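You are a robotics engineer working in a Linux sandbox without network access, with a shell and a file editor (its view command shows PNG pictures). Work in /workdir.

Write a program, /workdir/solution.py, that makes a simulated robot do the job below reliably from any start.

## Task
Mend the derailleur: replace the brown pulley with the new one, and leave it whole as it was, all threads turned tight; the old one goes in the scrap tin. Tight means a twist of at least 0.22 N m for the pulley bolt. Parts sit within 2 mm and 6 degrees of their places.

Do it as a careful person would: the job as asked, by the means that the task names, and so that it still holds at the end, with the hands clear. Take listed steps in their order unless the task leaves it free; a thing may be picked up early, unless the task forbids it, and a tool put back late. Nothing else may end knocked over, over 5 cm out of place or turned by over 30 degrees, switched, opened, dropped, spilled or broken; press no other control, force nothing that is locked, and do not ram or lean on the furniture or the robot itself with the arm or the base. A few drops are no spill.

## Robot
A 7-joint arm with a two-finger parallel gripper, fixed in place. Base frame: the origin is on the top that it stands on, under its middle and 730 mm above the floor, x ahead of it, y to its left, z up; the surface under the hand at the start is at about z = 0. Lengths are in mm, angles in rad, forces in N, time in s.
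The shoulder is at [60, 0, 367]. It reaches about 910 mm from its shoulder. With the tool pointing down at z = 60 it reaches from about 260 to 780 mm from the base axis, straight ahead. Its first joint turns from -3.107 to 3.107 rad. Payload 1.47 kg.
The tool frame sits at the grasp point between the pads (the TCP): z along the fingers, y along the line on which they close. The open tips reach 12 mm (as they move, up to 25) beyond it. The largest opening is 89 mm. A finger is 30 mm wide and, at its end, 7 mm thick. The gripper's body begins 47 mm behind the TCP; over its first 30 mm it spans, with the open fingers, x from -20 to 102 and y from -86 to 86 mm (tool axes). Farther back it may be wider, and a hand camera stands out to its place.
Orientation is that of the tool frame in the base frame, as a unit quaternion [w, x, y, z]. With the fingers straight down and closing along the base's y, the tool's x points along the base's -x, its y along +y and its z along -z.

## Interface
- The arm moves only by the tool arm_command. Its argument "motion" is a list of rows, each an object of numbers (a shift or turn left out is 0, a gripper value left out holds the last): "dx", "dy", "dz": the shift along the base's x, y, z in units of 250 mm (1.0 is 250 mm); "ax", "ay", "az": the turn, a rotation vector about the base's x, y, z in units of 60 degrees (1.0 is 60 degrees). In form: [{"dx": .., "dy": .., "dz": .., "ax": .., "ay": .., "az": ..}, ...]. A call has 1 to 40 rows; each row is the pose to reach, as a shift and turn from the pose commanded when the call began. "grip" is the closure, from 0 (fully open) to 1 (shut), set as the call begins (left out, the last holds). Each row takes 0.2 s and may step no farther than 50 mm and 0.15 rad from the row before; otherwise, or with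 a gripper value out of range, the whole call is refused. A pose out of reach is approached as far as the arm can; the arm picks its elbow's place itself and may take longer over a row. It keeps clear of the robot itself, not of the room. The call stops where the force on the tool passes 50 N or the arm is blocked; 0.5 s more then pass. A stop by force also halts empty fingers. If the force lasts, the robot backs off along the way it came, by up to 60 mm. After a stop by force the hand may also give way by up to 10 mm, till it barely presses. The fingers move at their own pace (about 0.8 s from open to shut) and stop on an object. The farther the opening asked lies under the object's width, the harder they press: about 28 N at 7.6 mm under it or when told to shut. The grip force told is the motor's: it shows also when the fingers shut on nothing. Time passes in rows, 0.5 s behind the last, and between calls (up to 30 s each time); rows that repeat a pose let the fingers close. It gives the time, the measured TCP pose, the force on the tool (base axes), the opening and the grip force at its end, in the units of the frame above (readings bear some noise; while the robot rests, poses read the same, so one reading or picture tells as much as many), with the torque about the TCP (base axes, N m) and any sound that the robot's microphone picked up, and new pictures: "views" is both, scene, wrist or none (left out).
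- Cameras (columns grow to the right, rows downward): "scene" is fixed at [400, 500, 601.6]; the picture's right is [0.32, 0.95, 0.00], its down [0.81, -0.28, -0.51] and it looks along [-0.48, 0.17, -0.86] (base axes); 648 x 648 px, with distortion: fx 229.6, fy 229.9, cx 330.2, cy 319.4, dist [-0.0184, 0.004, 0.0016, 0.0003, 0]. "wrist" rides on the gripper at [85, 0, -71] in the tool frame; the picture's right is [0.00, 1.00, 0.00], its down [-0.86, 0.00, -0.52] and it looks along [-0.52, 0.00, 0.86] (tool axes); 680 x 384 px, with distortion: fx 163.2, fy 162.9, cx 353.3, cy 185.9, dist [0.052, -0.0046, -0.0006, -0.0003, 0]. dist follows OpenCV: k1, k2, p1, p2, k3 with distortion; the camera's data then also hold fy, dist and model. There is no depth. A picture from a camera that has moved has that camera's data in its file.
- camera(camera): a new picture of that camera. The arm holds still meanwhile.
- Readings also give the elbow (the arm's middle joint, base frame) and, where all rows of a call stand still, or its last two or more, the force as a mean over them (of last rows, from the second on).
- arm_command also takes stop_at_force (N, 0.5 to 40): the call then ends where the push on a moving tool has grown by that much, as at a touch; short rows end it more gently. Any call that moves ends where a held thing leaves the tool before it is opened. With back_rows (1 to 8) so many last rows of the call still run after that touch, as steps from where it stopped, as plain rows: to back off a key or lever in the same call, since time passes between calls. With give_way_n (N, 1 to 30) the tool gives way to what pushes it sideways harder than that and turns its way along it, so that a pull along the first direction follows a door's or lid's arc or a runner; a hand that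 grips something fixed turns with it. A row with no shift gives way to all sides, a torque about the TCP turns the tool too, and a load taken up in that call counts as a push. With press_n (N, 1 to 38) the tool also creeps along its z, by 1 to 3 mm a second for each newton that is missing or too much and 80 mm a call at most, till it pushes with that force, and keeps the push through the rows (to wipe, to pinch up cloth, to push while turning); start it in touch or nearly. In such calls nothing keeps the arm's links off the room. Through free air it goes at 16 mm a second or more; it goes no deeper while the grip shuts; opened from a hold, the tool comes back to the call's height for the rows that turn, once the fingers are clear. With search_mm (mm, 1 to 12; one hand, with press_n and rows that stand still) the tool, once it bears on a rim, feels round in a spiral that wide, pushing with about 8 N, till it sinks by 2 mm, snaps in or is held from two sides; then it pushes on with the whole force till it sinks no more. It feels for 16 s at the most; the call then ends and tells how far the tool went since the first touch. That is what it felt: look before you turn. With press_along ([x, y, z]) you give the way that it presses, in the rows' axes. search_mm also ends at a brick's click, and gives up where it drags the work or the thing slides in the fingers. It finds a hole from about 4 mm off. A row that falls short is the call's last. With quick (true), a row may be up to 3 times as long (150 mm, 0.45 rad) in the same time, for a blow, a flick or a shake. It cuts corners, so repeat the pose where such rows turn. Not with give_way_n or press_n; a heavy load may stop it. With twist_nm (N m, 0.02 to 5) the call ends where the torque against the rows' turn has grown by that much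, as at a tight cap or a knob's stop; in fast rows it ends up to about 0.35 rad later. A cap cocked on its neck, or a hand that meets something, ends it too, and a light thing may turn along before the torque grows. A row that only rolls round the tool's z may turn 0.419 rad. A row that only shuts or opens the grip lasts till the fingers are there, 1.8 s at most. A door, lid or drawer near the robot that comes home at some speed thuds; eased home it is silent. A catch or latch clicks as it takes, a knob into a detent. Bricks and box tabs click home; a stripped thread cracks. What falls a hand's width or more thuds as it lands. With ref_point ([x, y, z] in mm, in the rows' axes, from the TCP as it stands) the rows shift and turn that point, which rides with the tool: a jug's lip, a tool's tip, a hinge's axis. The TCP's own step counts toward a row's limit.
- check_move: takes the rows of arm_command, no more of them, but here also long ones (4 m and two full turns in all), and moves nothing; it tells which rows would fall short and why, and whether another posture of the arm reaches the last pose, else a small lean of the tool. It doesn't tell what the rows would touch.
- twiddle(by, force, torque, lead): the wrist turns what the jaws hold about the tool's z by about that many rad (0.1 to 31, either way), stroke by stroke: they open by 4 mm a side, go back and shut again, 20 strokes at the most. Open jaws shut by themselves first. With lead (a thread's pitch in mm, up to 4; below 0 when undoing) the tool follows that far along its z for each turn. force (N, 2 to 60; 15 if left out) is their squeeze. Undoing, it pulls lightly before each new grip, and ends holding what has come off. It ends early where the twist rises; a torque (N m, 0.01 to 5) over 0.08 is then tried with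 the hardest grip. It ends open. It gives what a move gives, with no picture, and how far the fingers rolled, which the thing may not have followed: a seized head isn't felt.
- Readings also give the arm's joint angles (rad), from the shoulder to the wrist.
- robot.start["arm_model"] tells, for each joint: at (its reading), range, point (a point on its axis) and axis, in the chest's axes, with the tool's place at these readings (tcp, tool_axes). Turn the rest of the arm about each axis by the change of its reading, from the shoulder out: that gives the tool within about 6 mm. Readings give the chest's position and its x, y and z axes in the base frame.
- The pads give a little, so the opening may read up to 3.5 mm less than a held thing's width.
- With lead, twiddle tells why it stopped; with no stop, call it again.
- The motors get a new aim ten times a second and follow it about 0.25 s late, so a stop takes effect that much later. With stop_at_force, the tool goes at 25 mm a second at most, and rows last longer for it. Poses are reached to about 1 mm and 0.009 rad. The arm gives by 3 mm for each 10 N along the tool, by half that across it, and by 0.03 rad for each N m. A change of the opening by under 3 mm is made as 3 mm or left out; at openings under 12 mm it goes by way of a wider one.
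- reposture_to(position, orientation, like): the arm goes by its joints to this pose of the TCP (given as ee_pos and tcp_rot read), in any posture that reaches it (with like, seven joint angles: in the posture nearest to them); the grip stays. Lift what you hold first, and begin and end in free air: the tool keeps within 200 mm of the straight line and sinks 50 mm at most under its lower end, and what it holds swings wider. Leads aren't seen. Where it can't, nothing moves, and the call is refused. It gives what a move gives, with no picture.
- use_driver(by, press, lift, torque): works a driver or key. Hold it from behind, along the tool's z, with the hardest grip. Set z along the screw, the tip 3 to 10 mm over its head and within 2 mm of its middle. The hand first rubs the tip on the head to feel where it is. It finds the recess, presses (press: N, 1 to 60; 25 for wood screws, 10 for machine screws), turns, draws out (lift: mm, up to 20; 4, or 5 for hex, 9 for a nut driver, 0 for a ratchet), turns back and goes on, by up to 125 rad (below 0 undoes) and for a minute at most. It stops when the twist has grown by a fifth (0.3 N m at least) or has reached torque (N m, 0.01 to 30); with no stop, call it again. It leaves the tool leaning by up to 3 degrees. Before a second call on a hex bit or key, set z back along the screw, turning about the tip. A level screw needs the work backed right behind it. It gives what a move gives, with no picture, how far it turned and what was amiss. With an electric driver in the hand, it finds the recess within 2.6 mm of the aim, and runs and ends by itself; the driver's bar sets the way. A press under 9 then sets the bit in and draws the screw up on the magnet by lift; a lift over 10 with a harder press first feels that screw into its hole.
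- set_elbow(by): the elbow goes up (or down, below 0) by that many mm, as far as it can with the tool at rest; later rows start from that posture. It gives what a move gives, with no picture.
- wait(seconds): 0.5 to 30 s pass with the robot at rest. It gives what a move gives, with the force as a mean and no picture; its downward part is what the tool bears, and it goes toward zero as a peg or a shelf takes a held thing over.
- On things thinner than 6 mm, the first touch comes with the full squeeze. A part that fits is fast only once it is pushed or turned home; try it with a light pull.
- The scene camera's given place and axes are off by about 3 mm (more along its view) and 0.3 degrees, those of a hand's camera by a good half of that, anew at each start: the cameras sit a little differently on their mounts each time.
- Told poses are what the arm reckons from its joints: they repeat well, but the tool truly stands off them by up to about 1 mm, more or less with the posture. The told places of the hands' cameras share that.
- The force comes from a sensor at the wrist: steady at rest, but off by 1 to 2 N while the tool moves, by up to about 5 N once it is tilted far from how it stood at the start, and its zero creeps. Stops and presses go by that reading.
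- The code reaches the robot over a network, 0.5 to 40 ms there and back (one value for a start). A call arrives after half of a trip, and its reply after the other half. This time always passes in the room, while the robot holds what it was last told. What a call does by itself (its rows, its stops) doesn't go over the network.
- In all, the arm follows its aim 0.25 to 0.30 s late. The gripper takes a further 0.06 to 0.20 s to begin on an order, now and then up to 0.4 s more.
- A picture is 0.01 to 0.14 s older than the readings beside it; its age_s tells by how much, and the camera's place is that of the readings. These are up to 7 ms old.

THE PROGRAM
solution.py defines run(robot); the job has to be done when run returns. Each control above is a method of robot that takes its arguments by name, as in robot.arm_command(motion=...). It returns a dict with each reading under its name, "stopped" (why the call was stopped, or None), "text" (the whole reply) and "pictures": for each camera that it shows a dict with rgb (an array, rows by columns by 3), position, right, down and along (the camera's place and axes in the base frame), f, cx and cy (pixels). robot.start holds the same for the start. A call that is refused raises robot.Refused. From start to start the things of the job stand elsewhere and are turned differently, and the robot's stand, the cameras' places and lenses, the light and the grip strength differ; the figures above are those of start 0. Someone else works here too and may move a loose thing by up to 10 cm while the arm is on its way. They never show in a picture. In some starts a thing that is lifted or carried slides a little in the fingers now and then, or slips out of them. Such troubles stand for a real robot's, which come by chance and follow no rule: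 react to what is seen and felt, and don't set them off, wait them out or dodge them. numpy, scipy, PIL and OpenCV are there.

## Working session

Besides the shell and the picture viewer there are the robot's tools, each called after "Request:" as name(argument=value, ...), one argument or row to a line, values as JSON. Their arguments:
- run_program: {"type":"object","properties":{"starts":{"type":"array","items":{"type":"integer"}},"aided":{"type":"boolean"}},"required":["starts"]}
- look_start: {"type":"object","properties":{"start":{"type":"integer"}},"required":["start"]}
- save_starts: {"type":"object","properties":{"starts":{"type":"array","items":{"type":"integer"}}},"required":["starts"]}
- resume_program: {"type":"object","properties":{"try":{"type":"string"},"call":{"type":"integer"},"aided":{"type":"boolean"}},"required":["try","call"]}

Start 0 reads:
t: 0.0
ee_pos: [-23.9, 487.1, 308.5]
tcp_rot: [0.0, -0.001, 1.0, 0.0]
force: [-0.2, 0.1, 0.0]
moment: [-0.01, -0.02, 0.0]
width: 88.8
finger_force: 0.1
joint angles: [1.644, 0.099, 0.099, 1.979, -0.01, 1.065, -1.393]
elbow: [48.9, 80.1, 653.0]
chest position: [0.0, -0.1, 367.0]
chest axes: [[1.0, 0.0004, 0.0], [-0.0004, 1.0, 0.0], [0.0, 0.0, 1.0]]
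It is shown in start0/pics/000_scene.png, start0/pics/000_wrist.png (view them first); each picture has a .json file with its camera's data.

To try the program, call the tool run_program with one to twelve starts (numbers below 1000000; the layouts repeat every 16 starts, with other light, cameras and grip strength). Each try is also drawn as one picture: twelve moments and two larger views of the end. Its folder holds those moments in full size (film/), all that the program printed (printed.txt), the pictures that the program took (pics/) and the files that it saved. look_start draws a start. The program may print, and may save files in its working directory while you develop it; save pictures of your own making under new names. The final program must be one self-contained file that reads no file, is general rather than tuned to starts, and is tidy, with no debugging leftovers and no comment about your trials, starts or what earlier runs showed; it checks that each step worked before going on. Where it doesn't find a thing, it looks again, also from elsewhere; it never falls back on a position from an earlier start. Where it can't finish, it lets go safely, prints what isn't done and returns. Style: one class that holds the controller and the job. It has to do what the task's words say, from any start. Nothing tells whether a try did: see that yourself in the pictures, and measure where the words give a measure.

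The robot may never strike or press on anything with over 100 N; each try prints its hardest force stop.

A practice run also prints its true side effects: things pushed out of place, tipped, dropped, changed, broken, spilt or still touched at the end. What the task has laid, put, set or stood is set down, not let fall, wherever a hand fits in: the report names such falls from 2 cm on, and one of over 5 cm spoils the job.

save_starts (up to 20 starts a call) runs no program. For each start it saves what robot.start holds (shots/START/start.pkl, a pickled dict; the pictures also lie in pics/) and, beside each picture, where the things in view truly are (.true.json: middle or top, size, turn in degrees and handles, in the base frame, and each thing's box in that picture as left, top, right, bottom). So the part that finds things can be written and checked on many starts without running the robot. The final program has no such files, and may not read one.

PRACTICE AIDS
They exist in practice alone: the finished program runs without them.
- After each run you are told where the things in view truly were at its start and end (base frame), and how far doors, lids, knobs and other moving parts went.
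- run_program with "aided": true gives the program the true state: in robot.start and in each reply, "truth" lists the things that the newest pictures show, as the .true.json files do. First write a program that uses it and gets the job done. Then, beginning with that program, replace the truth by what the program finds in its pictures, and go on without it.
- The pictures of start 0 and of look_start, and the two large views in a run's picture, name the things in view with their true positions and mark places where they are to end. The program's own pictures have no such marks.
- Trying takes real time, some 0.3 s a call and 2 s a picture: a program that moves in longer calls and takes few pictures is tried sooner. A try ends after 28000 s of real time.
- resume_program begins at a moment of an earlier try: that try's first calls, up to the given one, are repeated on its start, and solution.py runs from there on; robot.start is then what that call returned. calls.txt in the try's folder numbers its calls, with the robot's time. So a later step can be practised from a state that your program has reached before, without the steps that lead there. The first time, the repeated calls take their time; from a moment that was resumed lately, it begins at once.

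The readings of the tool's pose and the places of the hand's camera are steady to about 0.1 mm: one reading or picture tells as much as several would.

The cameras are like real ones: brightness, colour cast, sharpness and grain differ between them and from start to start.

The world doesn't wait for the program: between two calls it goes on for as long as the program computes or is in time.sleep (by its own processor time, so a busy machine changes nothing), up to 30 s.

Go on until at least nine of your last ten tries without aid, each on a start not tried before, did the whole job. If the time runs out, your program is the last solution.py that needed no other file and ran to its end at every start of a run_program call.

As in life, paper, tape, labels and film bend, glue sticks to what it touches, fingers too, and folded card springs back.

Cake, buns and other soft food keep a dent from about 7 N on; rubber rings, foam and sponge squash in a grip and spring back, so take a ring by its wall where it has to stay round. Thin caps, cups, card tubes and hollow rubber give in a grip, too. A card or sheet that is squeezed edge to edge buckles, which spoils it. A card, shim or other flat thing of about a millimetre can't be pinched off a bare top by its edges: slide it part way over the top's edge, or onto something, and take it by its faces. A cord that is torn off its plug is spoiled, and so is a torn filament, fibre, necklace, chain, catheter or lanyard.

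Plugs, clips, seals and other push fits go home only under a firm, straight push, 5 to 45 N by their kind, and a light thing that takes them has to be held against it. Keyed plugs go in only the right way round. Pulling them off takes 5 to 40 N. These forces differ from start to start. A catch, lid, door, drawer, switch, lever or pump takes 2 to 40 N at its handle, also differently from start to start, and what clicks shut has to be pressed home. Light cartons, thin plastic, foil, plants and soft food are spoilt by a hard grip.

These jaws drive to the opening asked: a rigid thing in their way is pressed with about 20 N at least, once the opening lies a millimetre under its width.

```bash
cd /workdir; ls -laR . | head -50; cat start0/pics/*.json; nproc; free -g; python3 -c "import cv2, scipy, numpy, sys; print(cv2.__version__, scipy.__version__, numpy.__version__, sys.version)"; pip list 2>/dev/null
```

```text
.:
total 16
drwxr-xr-x  4 agent agent 4096 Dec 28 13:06 .
drwxr-xr-x 22 root  root  4096 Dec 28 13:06 ..
drwxr-xr-x  2 agent agent 4096 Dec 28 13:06 pics
drwxr-xr-x  3 agent agent 4096 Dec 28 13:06 start0

./pics:
total 8
drwxr-xr-x 2 agent agent 4096 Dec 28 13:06 .
drwxr-xr-x 4 agent agent 4096 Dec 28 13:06 ..

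./start0:
total 12
drwxr-xr-x 3 agent agent 4096 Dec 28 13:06 .
drwxr-xr-x 4 agent agent 4096 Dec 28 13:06 ..
drwxr-xr-x 2 agent agent 4096 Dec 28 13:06 pics

./start0/pics:
total 880
drwxr-xr-x 2 agent agent   4096 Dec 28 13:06 .
drwxr-xr-x 3 agent agent   4096 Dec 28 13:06 ..
-rw-r--r-- 1 agent agent    269 Jan  1  1970 000_scene.json
-rw-r--r-- 1 agent agent 566740 Jan  1  1970 000_scene.png
-rw-r--r-- 1 agent agent    274 Jan  1  1970 000_wrist.json
-rw-r--r-- 1 agent agent 313767 Jan  1  1970 000_wrist.png
{"position": [400.0, 500.0, 601.6], "right": [0.3228, 0.9465, 0.0], "down": [0.8136, -0.2775, -0.511], "along": [-0.4837, 0.165, -0.8596], "f": 229.6, "cx": 330.2, "cy": 319.4, "fy": 229.9, "dist": [-0.0184, 0.004, 0.0016, 0.0003, 0], "model": "radial", "age_s": 0.023}{"position": [-109.3, 486.6, 379.6], "right": [-0.0004, 1.0, -0.0008], "down": [0.8561, 0.0007, 0.5168], "along": [0.5169, -0.0005, -0.8561], "f": 163.2, "cx": 353.3, "cy": 185.9, "fy": 162.9, "dist": [0.052, -0.0046, -0.0006, -0.0003, 0], "model": "radial", "age_s": 0.038}2
               total        used        free      shared  buff/cache   available
Mem:               3           0           3           0           0           3
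Swap:              0           0           0
4.12.0 1.16.1 2.3.5 3.13.15 (main, Aug  5 2026, 12:25:43) [GCC 15.3.0]
```

View /workdir/start0/pics/000_scene.png

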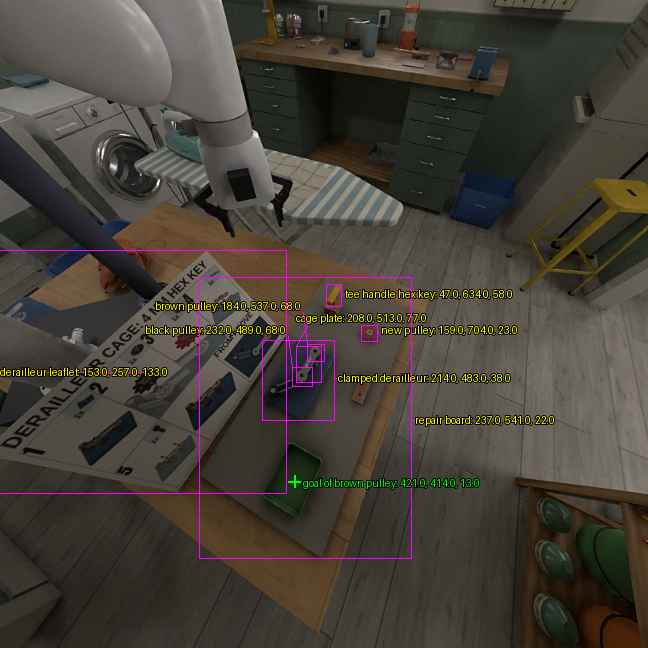

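View /workdir/start0/pics/000_wrist.png

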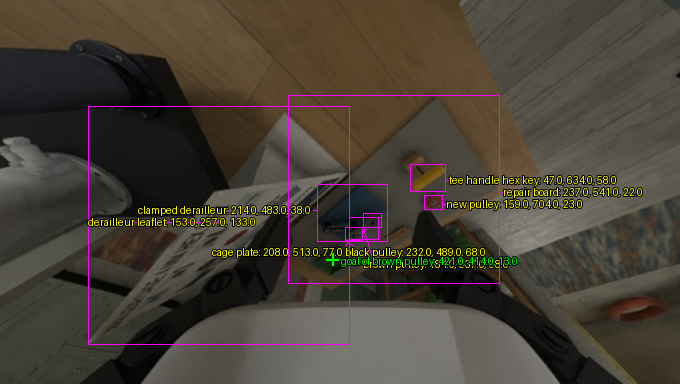

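Request:
save_starts(
  starts=[0,1,2,3,4,5,6,7,8,9,10,11,12,13,14,15],
)

```text
shots/0: start.pkl, pics/000_scene.true.json, pics/000_wrist.true.json
shots/1: start.pkl, pics/000_scene.true.json, pics/000_wrist.true.json
shots/2: start.pkl, pics/000_scene.true.json, pics/000_wrist.true.json
shots/3: start.pkl, pics/000_scene.true.json, pics/000_wrist.true.json
shots/4: start.pkl, pics/000_scene.true.json, pics/000_wrist.true.json
shots/5: start.pkl, pics/000_scene.true.json, pics/000_wrist.true.json
shots/6: start.pkl, pics/000_scene.true.json, pics/000_wrist.true.json
shots/7: start.pkl, pics/000_scene.true.json, pics/000_wrist.true.json
shots/8: start.pkl, pics/000_scene.true.json, pics/000_wrist.true.json
shots/9: start.pkl, pics/000_scene.true.json, pics/000_wrist.true.json
shots/10: start.pkl, pics/000_scene.true.json, pics/000_wrist.true.json
shots/11: start.pkl, pics/000_scene.true.json, pics/000_wrist.true.json
shots/12: start.pkl, pics/000_scene.true.json, pics/000_wrist.true.json
shots/13: start.pkl, pics/000_scene.true.json, pics/000_wrist.true.json
shots/14: start.pkl, pics/000_scene.true.json, pics/000_wrist.true.json
shots/15: start.pkl, pics/000_scene.true.json, pics/000_wrist.true.json
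```

```bash
cd /workdir; ls shots/0 shots/0/pics; cat shots/0/pics/000_scene.true.json; echo; python3 -c "
import pickle
d=pickle.load(open('shots/0/start.pkl','rb'))
for k,v in d.items():
    if k=='pictures':
        for c,p in v.items():
            print(c,{a:(b if a!='rgb' else b.shape) for a,b in p.items()})
    else: print(k,v)
"
```

```text
shots/0:
pics
start.pkl

shots/0/pics:
000_scene.json
000_scene.png
000_scene.true.json
000_wrist.json
000_wrist.png
000_wrist.true.json
{"time_s": 0.0, "things": [{"name": "black pulley", "centre": [232.0, 489.0, 68.0], "size": [46.0, 46.0, 8.0], "yaw": 135.0, "tilt": 0, "foot_top_z": [64.0, 72.0], "box": [292, 367, 312, 386]}, {"name": "new pulley", "centre": [159.0, 704.0, 23.0], "size": [46.0, 46.0, 8.0], "yaw": 135.0, "tilt": 0, "foot_top_z": [19.0, 27.0], "box": [361, 325, 377, 341]}, {"name": "cage plate", "centre": [208.0, 513.0, 77.0], "size": [96.0, 28.0, 14.0], "yaw": 135.0, "tilt": 0, "foot_top_z": [70.0, 84.0], "box": [296, 346, 321, 382]}, {"name": "brown pulley", "centre": [184.0, 537.0, 68.0], "size": [46.0, 46.0, 8.0], "yaw": 135.0, "tilt": 0, "foot_top_z": [64.0, 72.0], "box": [307, 344, 324, 361]}, {"name": "scrap tin", "top": [421.0, 414.0, 13.0], "size": [100.0, 76.0], "yaw": 135.0}, {"name": "tee handle hex key", "centre": [47.0, 634.0, 58.0], "size": [68.0, 16.0, 90.0], "yaw": 135.0, "tilt": 2, "foot_top_z": [13.0, 103.0], "box": [326, 284, 341, 306]}, {"name": "derailleur leaflet", "centre": [153.0, 257.0, 133.0], "size": [420.0, 193.0, 265.0], "yaw": 133.0, "tilt": 0, "foot_top_z": [0.0, 265.0], "box": [-4, 250, 286, 493]}, {"name": "clamped derailleur", "centre": [214.0, 483.0, 38.0], "size": [180.0, 115.0, 57.0], "yaw": 135.0, "tilt": 0, "foot_top_z": [9.0, 66.0], "box": [262, 340, 334, 420]}, {"name":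 "repair board", "centre": [237.0, 541.0, 22.0], "size": [620.0, 300.0, 44.0], "yaw": 135.0, "tilt": 0, "foot_top_z": [0.0, 44.0], "box": [199, 277, 411, 558]}]}
stopped None
text t: 0.0
ee_pos: [-23.9, 487.1, 308.5]
tcp_rot: [0.0, -0.001, 1.0, 0.0]
force: [-0.2, 0.1, 0.0]
moment: [-0.01, -0.02, 0.0]
width: 88.8
finger_force: 0.1
joint angles: [1.644, 0.099, 0.099, 1.979, -0.01, 1.065, -1.393]
elbow: [48.9, 80.1, 653.0]
chest position: [0.0, -0.1, 367.0]
chest axes: [[1.0, 0.0004, 0.0], [-0.0004, 1.0, 0.0], [0.0, 0.0, 1.0]]
t 0.0
ee_pos [-23.9, 487.1, 308.5]
tcp_rot [0.0, -0.001, 1.0, 0.0]
force [-0.2, 0.1, 0.0]
moment [-0.01, -0.02, 0.0]
width 88.8
finger_force 0.1
joint angles [1.644, 0.099, 0.099, 1.979, -0.01, 1.065, -1.393]
elbow [48.9, 80.1, 653.0]
chest position [0.0, -0.1, 367.0]
chest axes [[1.0, 0.0004, 0.0], [-0.0004, 1.0, 0.0], [0.0, 0.0, 1.0]]
scene {'position': array([400. , 500. , 601.6]), 'right': array([0.3228, 0.9465, 0.    ]), 'down': array([ 0.8136, -0.2775, -0.511 ]), 'along': array([-0.4837,  0.165 , -0.8596]), 'f': 229.6, 'cx': 330.2, 'cy': 319.4, 'fy': 229.9, 'dist': array([-0.0184,  0.004 ,  0.0016,  0.0003,  0.    ]), 'model': 'radial', 'age_s': 0.023, 'rgb': (648, 648, 3)}
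wrist {'position': array([-109.3,  486.6,  379.6]), 'right': array([-4.e-04,  1.e+00, -8.e-04]), 'down': array([8.561e-01, 7.000e-04, 5.168e-01]), 'along': array([ 5.169e-01, -5.000e-04, -8.561e-01]), 'f': 163.2, 'cx': 353.3, 'cy': 185.9, 'fy': 162.9, 'dist': array([ 0.052 , -0.0046, -0.0006, -0.0003,  0.    ]), 'model': 'radial', 'age_s': 0.038, 'rgb': (384, 680, 3)}
arm_model {'at': [1.64427, 0.09861, 0.10001, 1.97851, -0.011, 1.065, -1.3933], 'range': [[-3.05433, 3.05433], [-2.02458, 2.05949], [-3.05433, 3.05433], [-0.05236, 3.15905], [-3.05433, 3.05433], [-1.65806, 3.10669], [-3.05433, 3.05433]], 'point': [[60.0, 0.0, 0.0], [60.0, 0.0, 0.0], [57.9, 28.8, 291.6], [48.8, 80.2, 286.5], [-10.1, 412.2, 188.3], [-10.1, 412.2, 188.3], [-23.6, 487.0, 91.3]], 'axis': [[0.0, 0.0, 1.0], [-0.9973, -0.0734, 0.0], [-0.0072, 0.0982, 0.9951], [-0.985, -0.1721, 0.0098], [-0.1552, 0.8609, -0.4845], [-0.9842, -0.1774, 0.0002], [-0.0002, 0.0, -1.0]], 'slides': [False, False, False, False, False, False, False], 'tcp': [-23.6, 487.0, -58.5], 'tool_axes': [[-1.0, -0.0008, 0.0002], [-0.0008, 1.0, 0.0], [-0.0002, 0.0, -1.0]]}
```

View /workdir/shots/0/pics/000_scene.png

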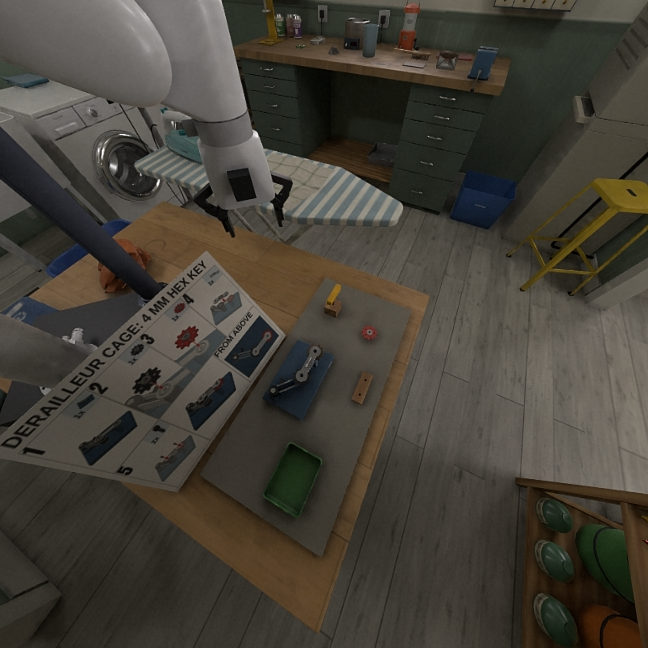

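```bash
cd /workdir; mkdir -p v; python3 -c "
import cv2, numpy as np, json, pickle
im=cv2.imread('shots/0/pics/000_scene.png')
c=im[240:560,0:440]
c=cv2.resize(c,None,fx=3.2,fy=3.2,interpolation=cv2.INTER_CUBIC)
c=np.clip(c*1.7,0,255).astype(np.uint8)
cv2.imwrite('v/a.png',c)
ims=[cv2.resize(cv2.imread(f'shots/{i}/pics/000_scene.png'),(480,480),interpolation=cv2.INTER_AREA) for i in range(16)]
cv2.imwrite('v/b.png',np.vstack([np.hstack(ims[i*4:i*4+4]) for i in range(4)]))
for i in range(16):
    d=pickle.load(open(f'shots/{i}/start.pkl','rb'))
    t=json.load(open(f'shots/{i}/pics/000_scene.true.json'))
    print(i,d['ee_pos'],d['tcp_rot'],d['joint angles'],d['chest position'])
    for c,p in d['pictures'].items(): print('   ',c,p['position'],p['along'],p['f'],p['rgb'].shape,p['dist'],p['model'])
    for th in t['things']: print('      ',th['name'],th.get('centre',th.get('top')),th['size'],th['yaw'],th.get('tilt'))
" | head -80
```

```text
0 [-23.9, 487.1, 308.5] [0.0, -0.001, 1.0, 0.0] [1.644, 0.099, 0.099, 1.979, -0.01, 1.065, -1.393] [0.0, -0.1, 367.0]
    scene [400.  500.  601.6] [-0.4837  0.165  -0.8596] 229.6 (648, 648, 3) [-0.0184  0.004   0.0016  0.0003  0.    ] radial
    wrist [-109.3  486.6  379.6] [ 5.169e-01 -5.000e-04 -8.561e-01] 163.2 (384, 680, 3) [ 0.052  -0.0046 -0.0006 -0.0003  0.    ] radial
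       black pulley [232.0, 489.0, 68.0] [46.0, 46.0, 8.0] 135.0 0
       new pulley [159.0, 704.0, 23.0] [46.0, 46.0, 8.0] 135.0 0
       cage plate [208.0, 513.0, 77.0] [96.0, 28.0, 14.0] 135.0 0
       brown pulley [184.0, 537.0, 68.0] [46.0, 46.0, 8.0] 135.0 0
       scrap tin [421.0, 414.0, 13.0] [100.0, 76.0] 135.0 None
       tee handle hex key [47.0, 634.0, 58.0] [68.0, 16.0, 90.0] 135.0 2
       derailleur leaflet [153.0, 257.0, 133.0] [420.0, 193.0, 265.0] 133.0 0
       clamped derailleur [214.0, 483.0, 38.0] [180.0, 115.0, 57.0] 135.0 0
       repair board [237.0, 541.0, 22.0] [620.0, 300.0, 44.0] 135.0 0
1 [413.3, 208.9, 346.6] [0.0, 0.0, 1.0, 0.0] [0.911, -0.225, -0.349, 2.206, -0.084, 1.147, -2.538] [0.0, 0.1, 366.9]
    scene [220.  650.  761.6] [ 0.3158 -0.3356 -0.8875] 343.2 (648, 648, 3) [-0.0184  0.004   0.0016  0.0003  0.    ] radial
    wrist [327.7 208.9 417.5] [ 0.5182  0.0025 -0.8552] 163.2 (384, 680, 3) [ 0.052  -0.0046 -0.0006 -0.0003  0.    ] radial
       black pulley [339.0, 453.0, 68.0] [46.0, 46.0, 8.0] 135.0 0
       new pulley [265.0, 668.0, 23.0] [46.0, 46.0, 8.0] 135.0 0
       cage plate [314.0, 477.0, 77.0] [96.0, 28.0, 14.0] 135.0 0
       pulley bolt [339.0, 453.0, 70.0] [8.0, 8.0, 19.0] 135.0 0
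       pulley bolt [290.0, 501.0, 70.0] [8.0, 8.0, 19.0] 135.0 0
       brown pulley [290.0, 501.0, 68.0] [46.0, 46.0, 8.0] 135.0 0
       scrap tin [527.0, 379.0, 13.0] [100.0, 76.0] 135.0 None
       derailleur leaflet [217.0, 242.0, 133.0] [420.0, 193.0, 265.0] 135.0 0
       scrap tin [527.0, 379.0, 21.0] [110.0, 85.0, 24.0] 135.0 0
       clamped derailleur [320.0, 447.0, 38.0] [180.0, 115.0, 57.0] 135.0 0
2 [111.4, 448.9, 268.3] [0.0, -0.001, 1.0, 0.0] [1.354, 0.01, 0.103, 2.206, -0.002, 0.925, -1.684] [-0.1, -0.1, 366.9]
    scene [400.  650.  601.6] [-0.4712 -0.2093 -0.8568] 306.3 (648, 648, 3) [-0.0184  0.004   0.0016  0.0003  0.    ] radial
    wrist [ 26.  449.1 339.4] [ 5.164e-01  3.000e-04 -8.564e-01] 163.2 (384, 680, 3) [ 0.052  -0.0046 -0.0006 -0.0003  0.    ] radial
       black pulley [268.0, 524.0, 68.0] [46.0, 46.0, 8.0] 135.0 0
       new pulley [194.0, 739.0, 23.0] [46.0, 46.0, 8.0] 135.0 0
       cage plate [244.0, 548.0, 77.0] [96.0, 28.0, 14.0] 135.0 0
       brown pulley [220.0, 572.0, 68.0] [46.0, 46.0, 8.0] 135.0 0
       scrap tin [456.0, 449.0, 13.0] [100.0, 76.0] 135.0 None
       derailleur leaflet [179.0, 256.0, 133.0] [420.0, 193.0, 265.0] 135.0 0
       tee handle hex key [82.0, 669.0, 58.0] [68.0, 16.0, 90.0] 135.0 2
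       clamped derailleur [249.0, 518.0, 38.0] [180.0, 115.0, 57.0] 135.0 0
       repair board [272.0, 576.0, 22.0] [620.0, 300.0, 44.0] 135.0 0
       scrap tin [456.0, 449.0, 21.0] [110.0, 85.0, 24.0] 135.0 0
3 [201.7, 469.5, 317.8] [0.0, 0.0, 1.0, 0.0] [1.171, 0.077, 0.11, 1.977, -0.009, 1.087, -1.857] [0.1, -0.1, 367.1]
    scene [ 50.  650.  761.6] [ 0.2859  0.0216 -0.958 ] 311.3 (648, 648, 3) [-0.0184  0.004   0.0016  0.0003  0.    ] radial
    wrist [116.7 468.7 389.3] [ 0.5184  0.     -0.8552] 163.2 (384, 680, 3) [ 0.052  -0.0046 -0.0006 -0.0003  0.    ] radial
       black pulley [268.0, 524.0, 68.0] [46.0, 46.0, 8.0] 135.0 0
       new pulley [194.0, 739.0, 23.0] [46.0, 46.0, 8.0] 135.0 0
       cage plate [244.0, 548.0, 77.0] [96.0, 28.0, 14.0] 135.0 0
       pulley bolt [220.0, 572.0, 70.0] [8.0, 8.0, 19.0] 135.0 0
       brown pulley [220.0, 572.0, 68.0] [46.0, 46.0, 8.0] 135.0 0
       scrap tin [456.0, 449.0, 13.0] [100.0, 76.0] 135.0 None
       clamped derailleur [249.0, 518.0, 38.0] [180.0, 115.0, 57.0] 135.0 0
       derailleur leaflet [135.0, 270.0, 133.0] [420.0, 193.0, 265.0] 130.0 0
       tee handle hex key [82.0, 669.0, 58.0] [68.0, 16.0, 90.0] 135.0 2
       repair board [272.0, 576.0, 22.0] [620.0, 300.0, 44.0] 135.0 0
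       scrap tin [456.0, 449.0, 21.0] [110.0, 85.0, 24.0] 135.0 0
4 [304.3, 438.0, 335.6] [-0.001, 0.0, 1.0, -0.001] [0.972, 0.103, 0.094, 1.894, -0.01, 1.148, -2.073] [0.0, 0.1, 367.1]
    scene [ 400.  -500.   761.6] [-0.0452  0.8977 -0.4382] 338.9 (648, 648, 3) [-0.0184  0.004   0.0016  0.0003  0.    ] radial
    wrist [219.9 438.  407.2] [ 5.155e-01 -6.000e-04 -8.569e-01] 163.2 (384, 680, 3) [ 0.052  -0.0046 -0.0006 -0.0003  0.    ] radial
       black pulley [303.0, 489.0, 68.0] [46.0, 46.0, 8.0] 135.0 0
       new pulley [230.0, 704.0, 23.0] [46.0, 46.0, 8.0] 135.0 0
       cage plate [279.0, 513.0, 77.0] [96.0, 28.0, 14.0] 135.0 0
       pulley bolt [255.0, 537.0, 70.0] [8.0, 8.0, 19.0] 135.0 0
       brown pulley [255.0, 537.0, 68.0] [46.0, 46.0, 8.0] 135.0 0
       scrap tin [491.0, 414.0, 13.0] [100.0, 76.0] 135.0 None
       clamped derailleur [284.0, 483.0, 38.0] [180.0, 115.0, 57.0] 135.0 0
       derailleur leaflet [172.0, 238.0, 133.0] [420.0, 193.0, 265.0] 144.0 0
       repair board [307.0, 541.0, 22.0] [620.0, 300.0, 44.0] 135.0 0
       tee handle hex key [117.0, 634.0, 58.0] [68.0, 16.0, 90.0] 135.0 2
       scrap tin [491.0, 414.0, 21.0] [110.0, 85.0, 24.0] 135.0 0
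5 [198.1, 385.8, 309.1] [0.0, 0.0, 1.0, 0.0] [1.121, -0.178, 0.103, 2.286, 0.021, 1.033, -1.93] [-0.0, 0.1, 367.0]
    scene [400.  500.  601.6] [-0.2242 -0.3549 -0.9076] 275.0 (648, 648, 3) [-0.0184  0.004   0.0016  0.0003  0.    ] radial
    wrist [113.2 386.4 380.3] [ 5.173e-01 -2.000e-04 -8.557e-01] 163.2 (384, 680, 3) [ 0.052  -0.0046 -0.0006 -0.0003  0.    ] radial
       black pulley [339.0, 383.0, 68.0] [46.0, 46.0, 8.0] 135.0 0
       new pulley [265.0, 598.0, 23.0] [46.0, 46.0, 8.0] 135.0 0
       cage plate [315.0, 407.0, 77.0] [96.0, 28.0, 14.0] 135.0 0
       brown pulley [291.0, 431.0, 68.0] [46.0, 46.0, 8.0] 135.0 0
       scrap tin [527.0, 308.0, 13.0] [100.0, 76.0] 135.0 None
       tee handle hex key [153.0, 528.0, 58.0] [68.0, 16.0, 90.0] 135.0 2
       clamped derailleur [320.0, 377.0, 38.0] [180.0, 115.0, 57.0] 135.0 0
       repair board [343.0, 435.0, 22.0] [620.0, 300.0, 44.0] 135.0 0
       derailleur leaflet [265.0, 95.0, 137.0] [420.0, 193.0, 265.0] 114.0 2
       scrap tin [527.0, 308.0, 21.0] [110.0, 85.0, 24.0] 135.0 0
6 [204.7, 461.2, 287.4] [0.0, 0.0, 1.0, 0.0] [1.164, 0.086, 0.105, 2.058, -0.01, 0.998, -1.868] [0.2, 0.2, 367.0]Traceback (most recent call last):
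  File "<string>", line 15, in <module>
    for th in t['things']: print('      ',th['name'],th.get('centre',th.get('top')),th['size'],th['yaw'],th.get('tilt'))
                                                                                    ~~^^^^^^^^
KeyError: 'size'
Exception ignored on flushing sys.stdout:
BrokenPipeError: [Errno 32] Broken pipe
```

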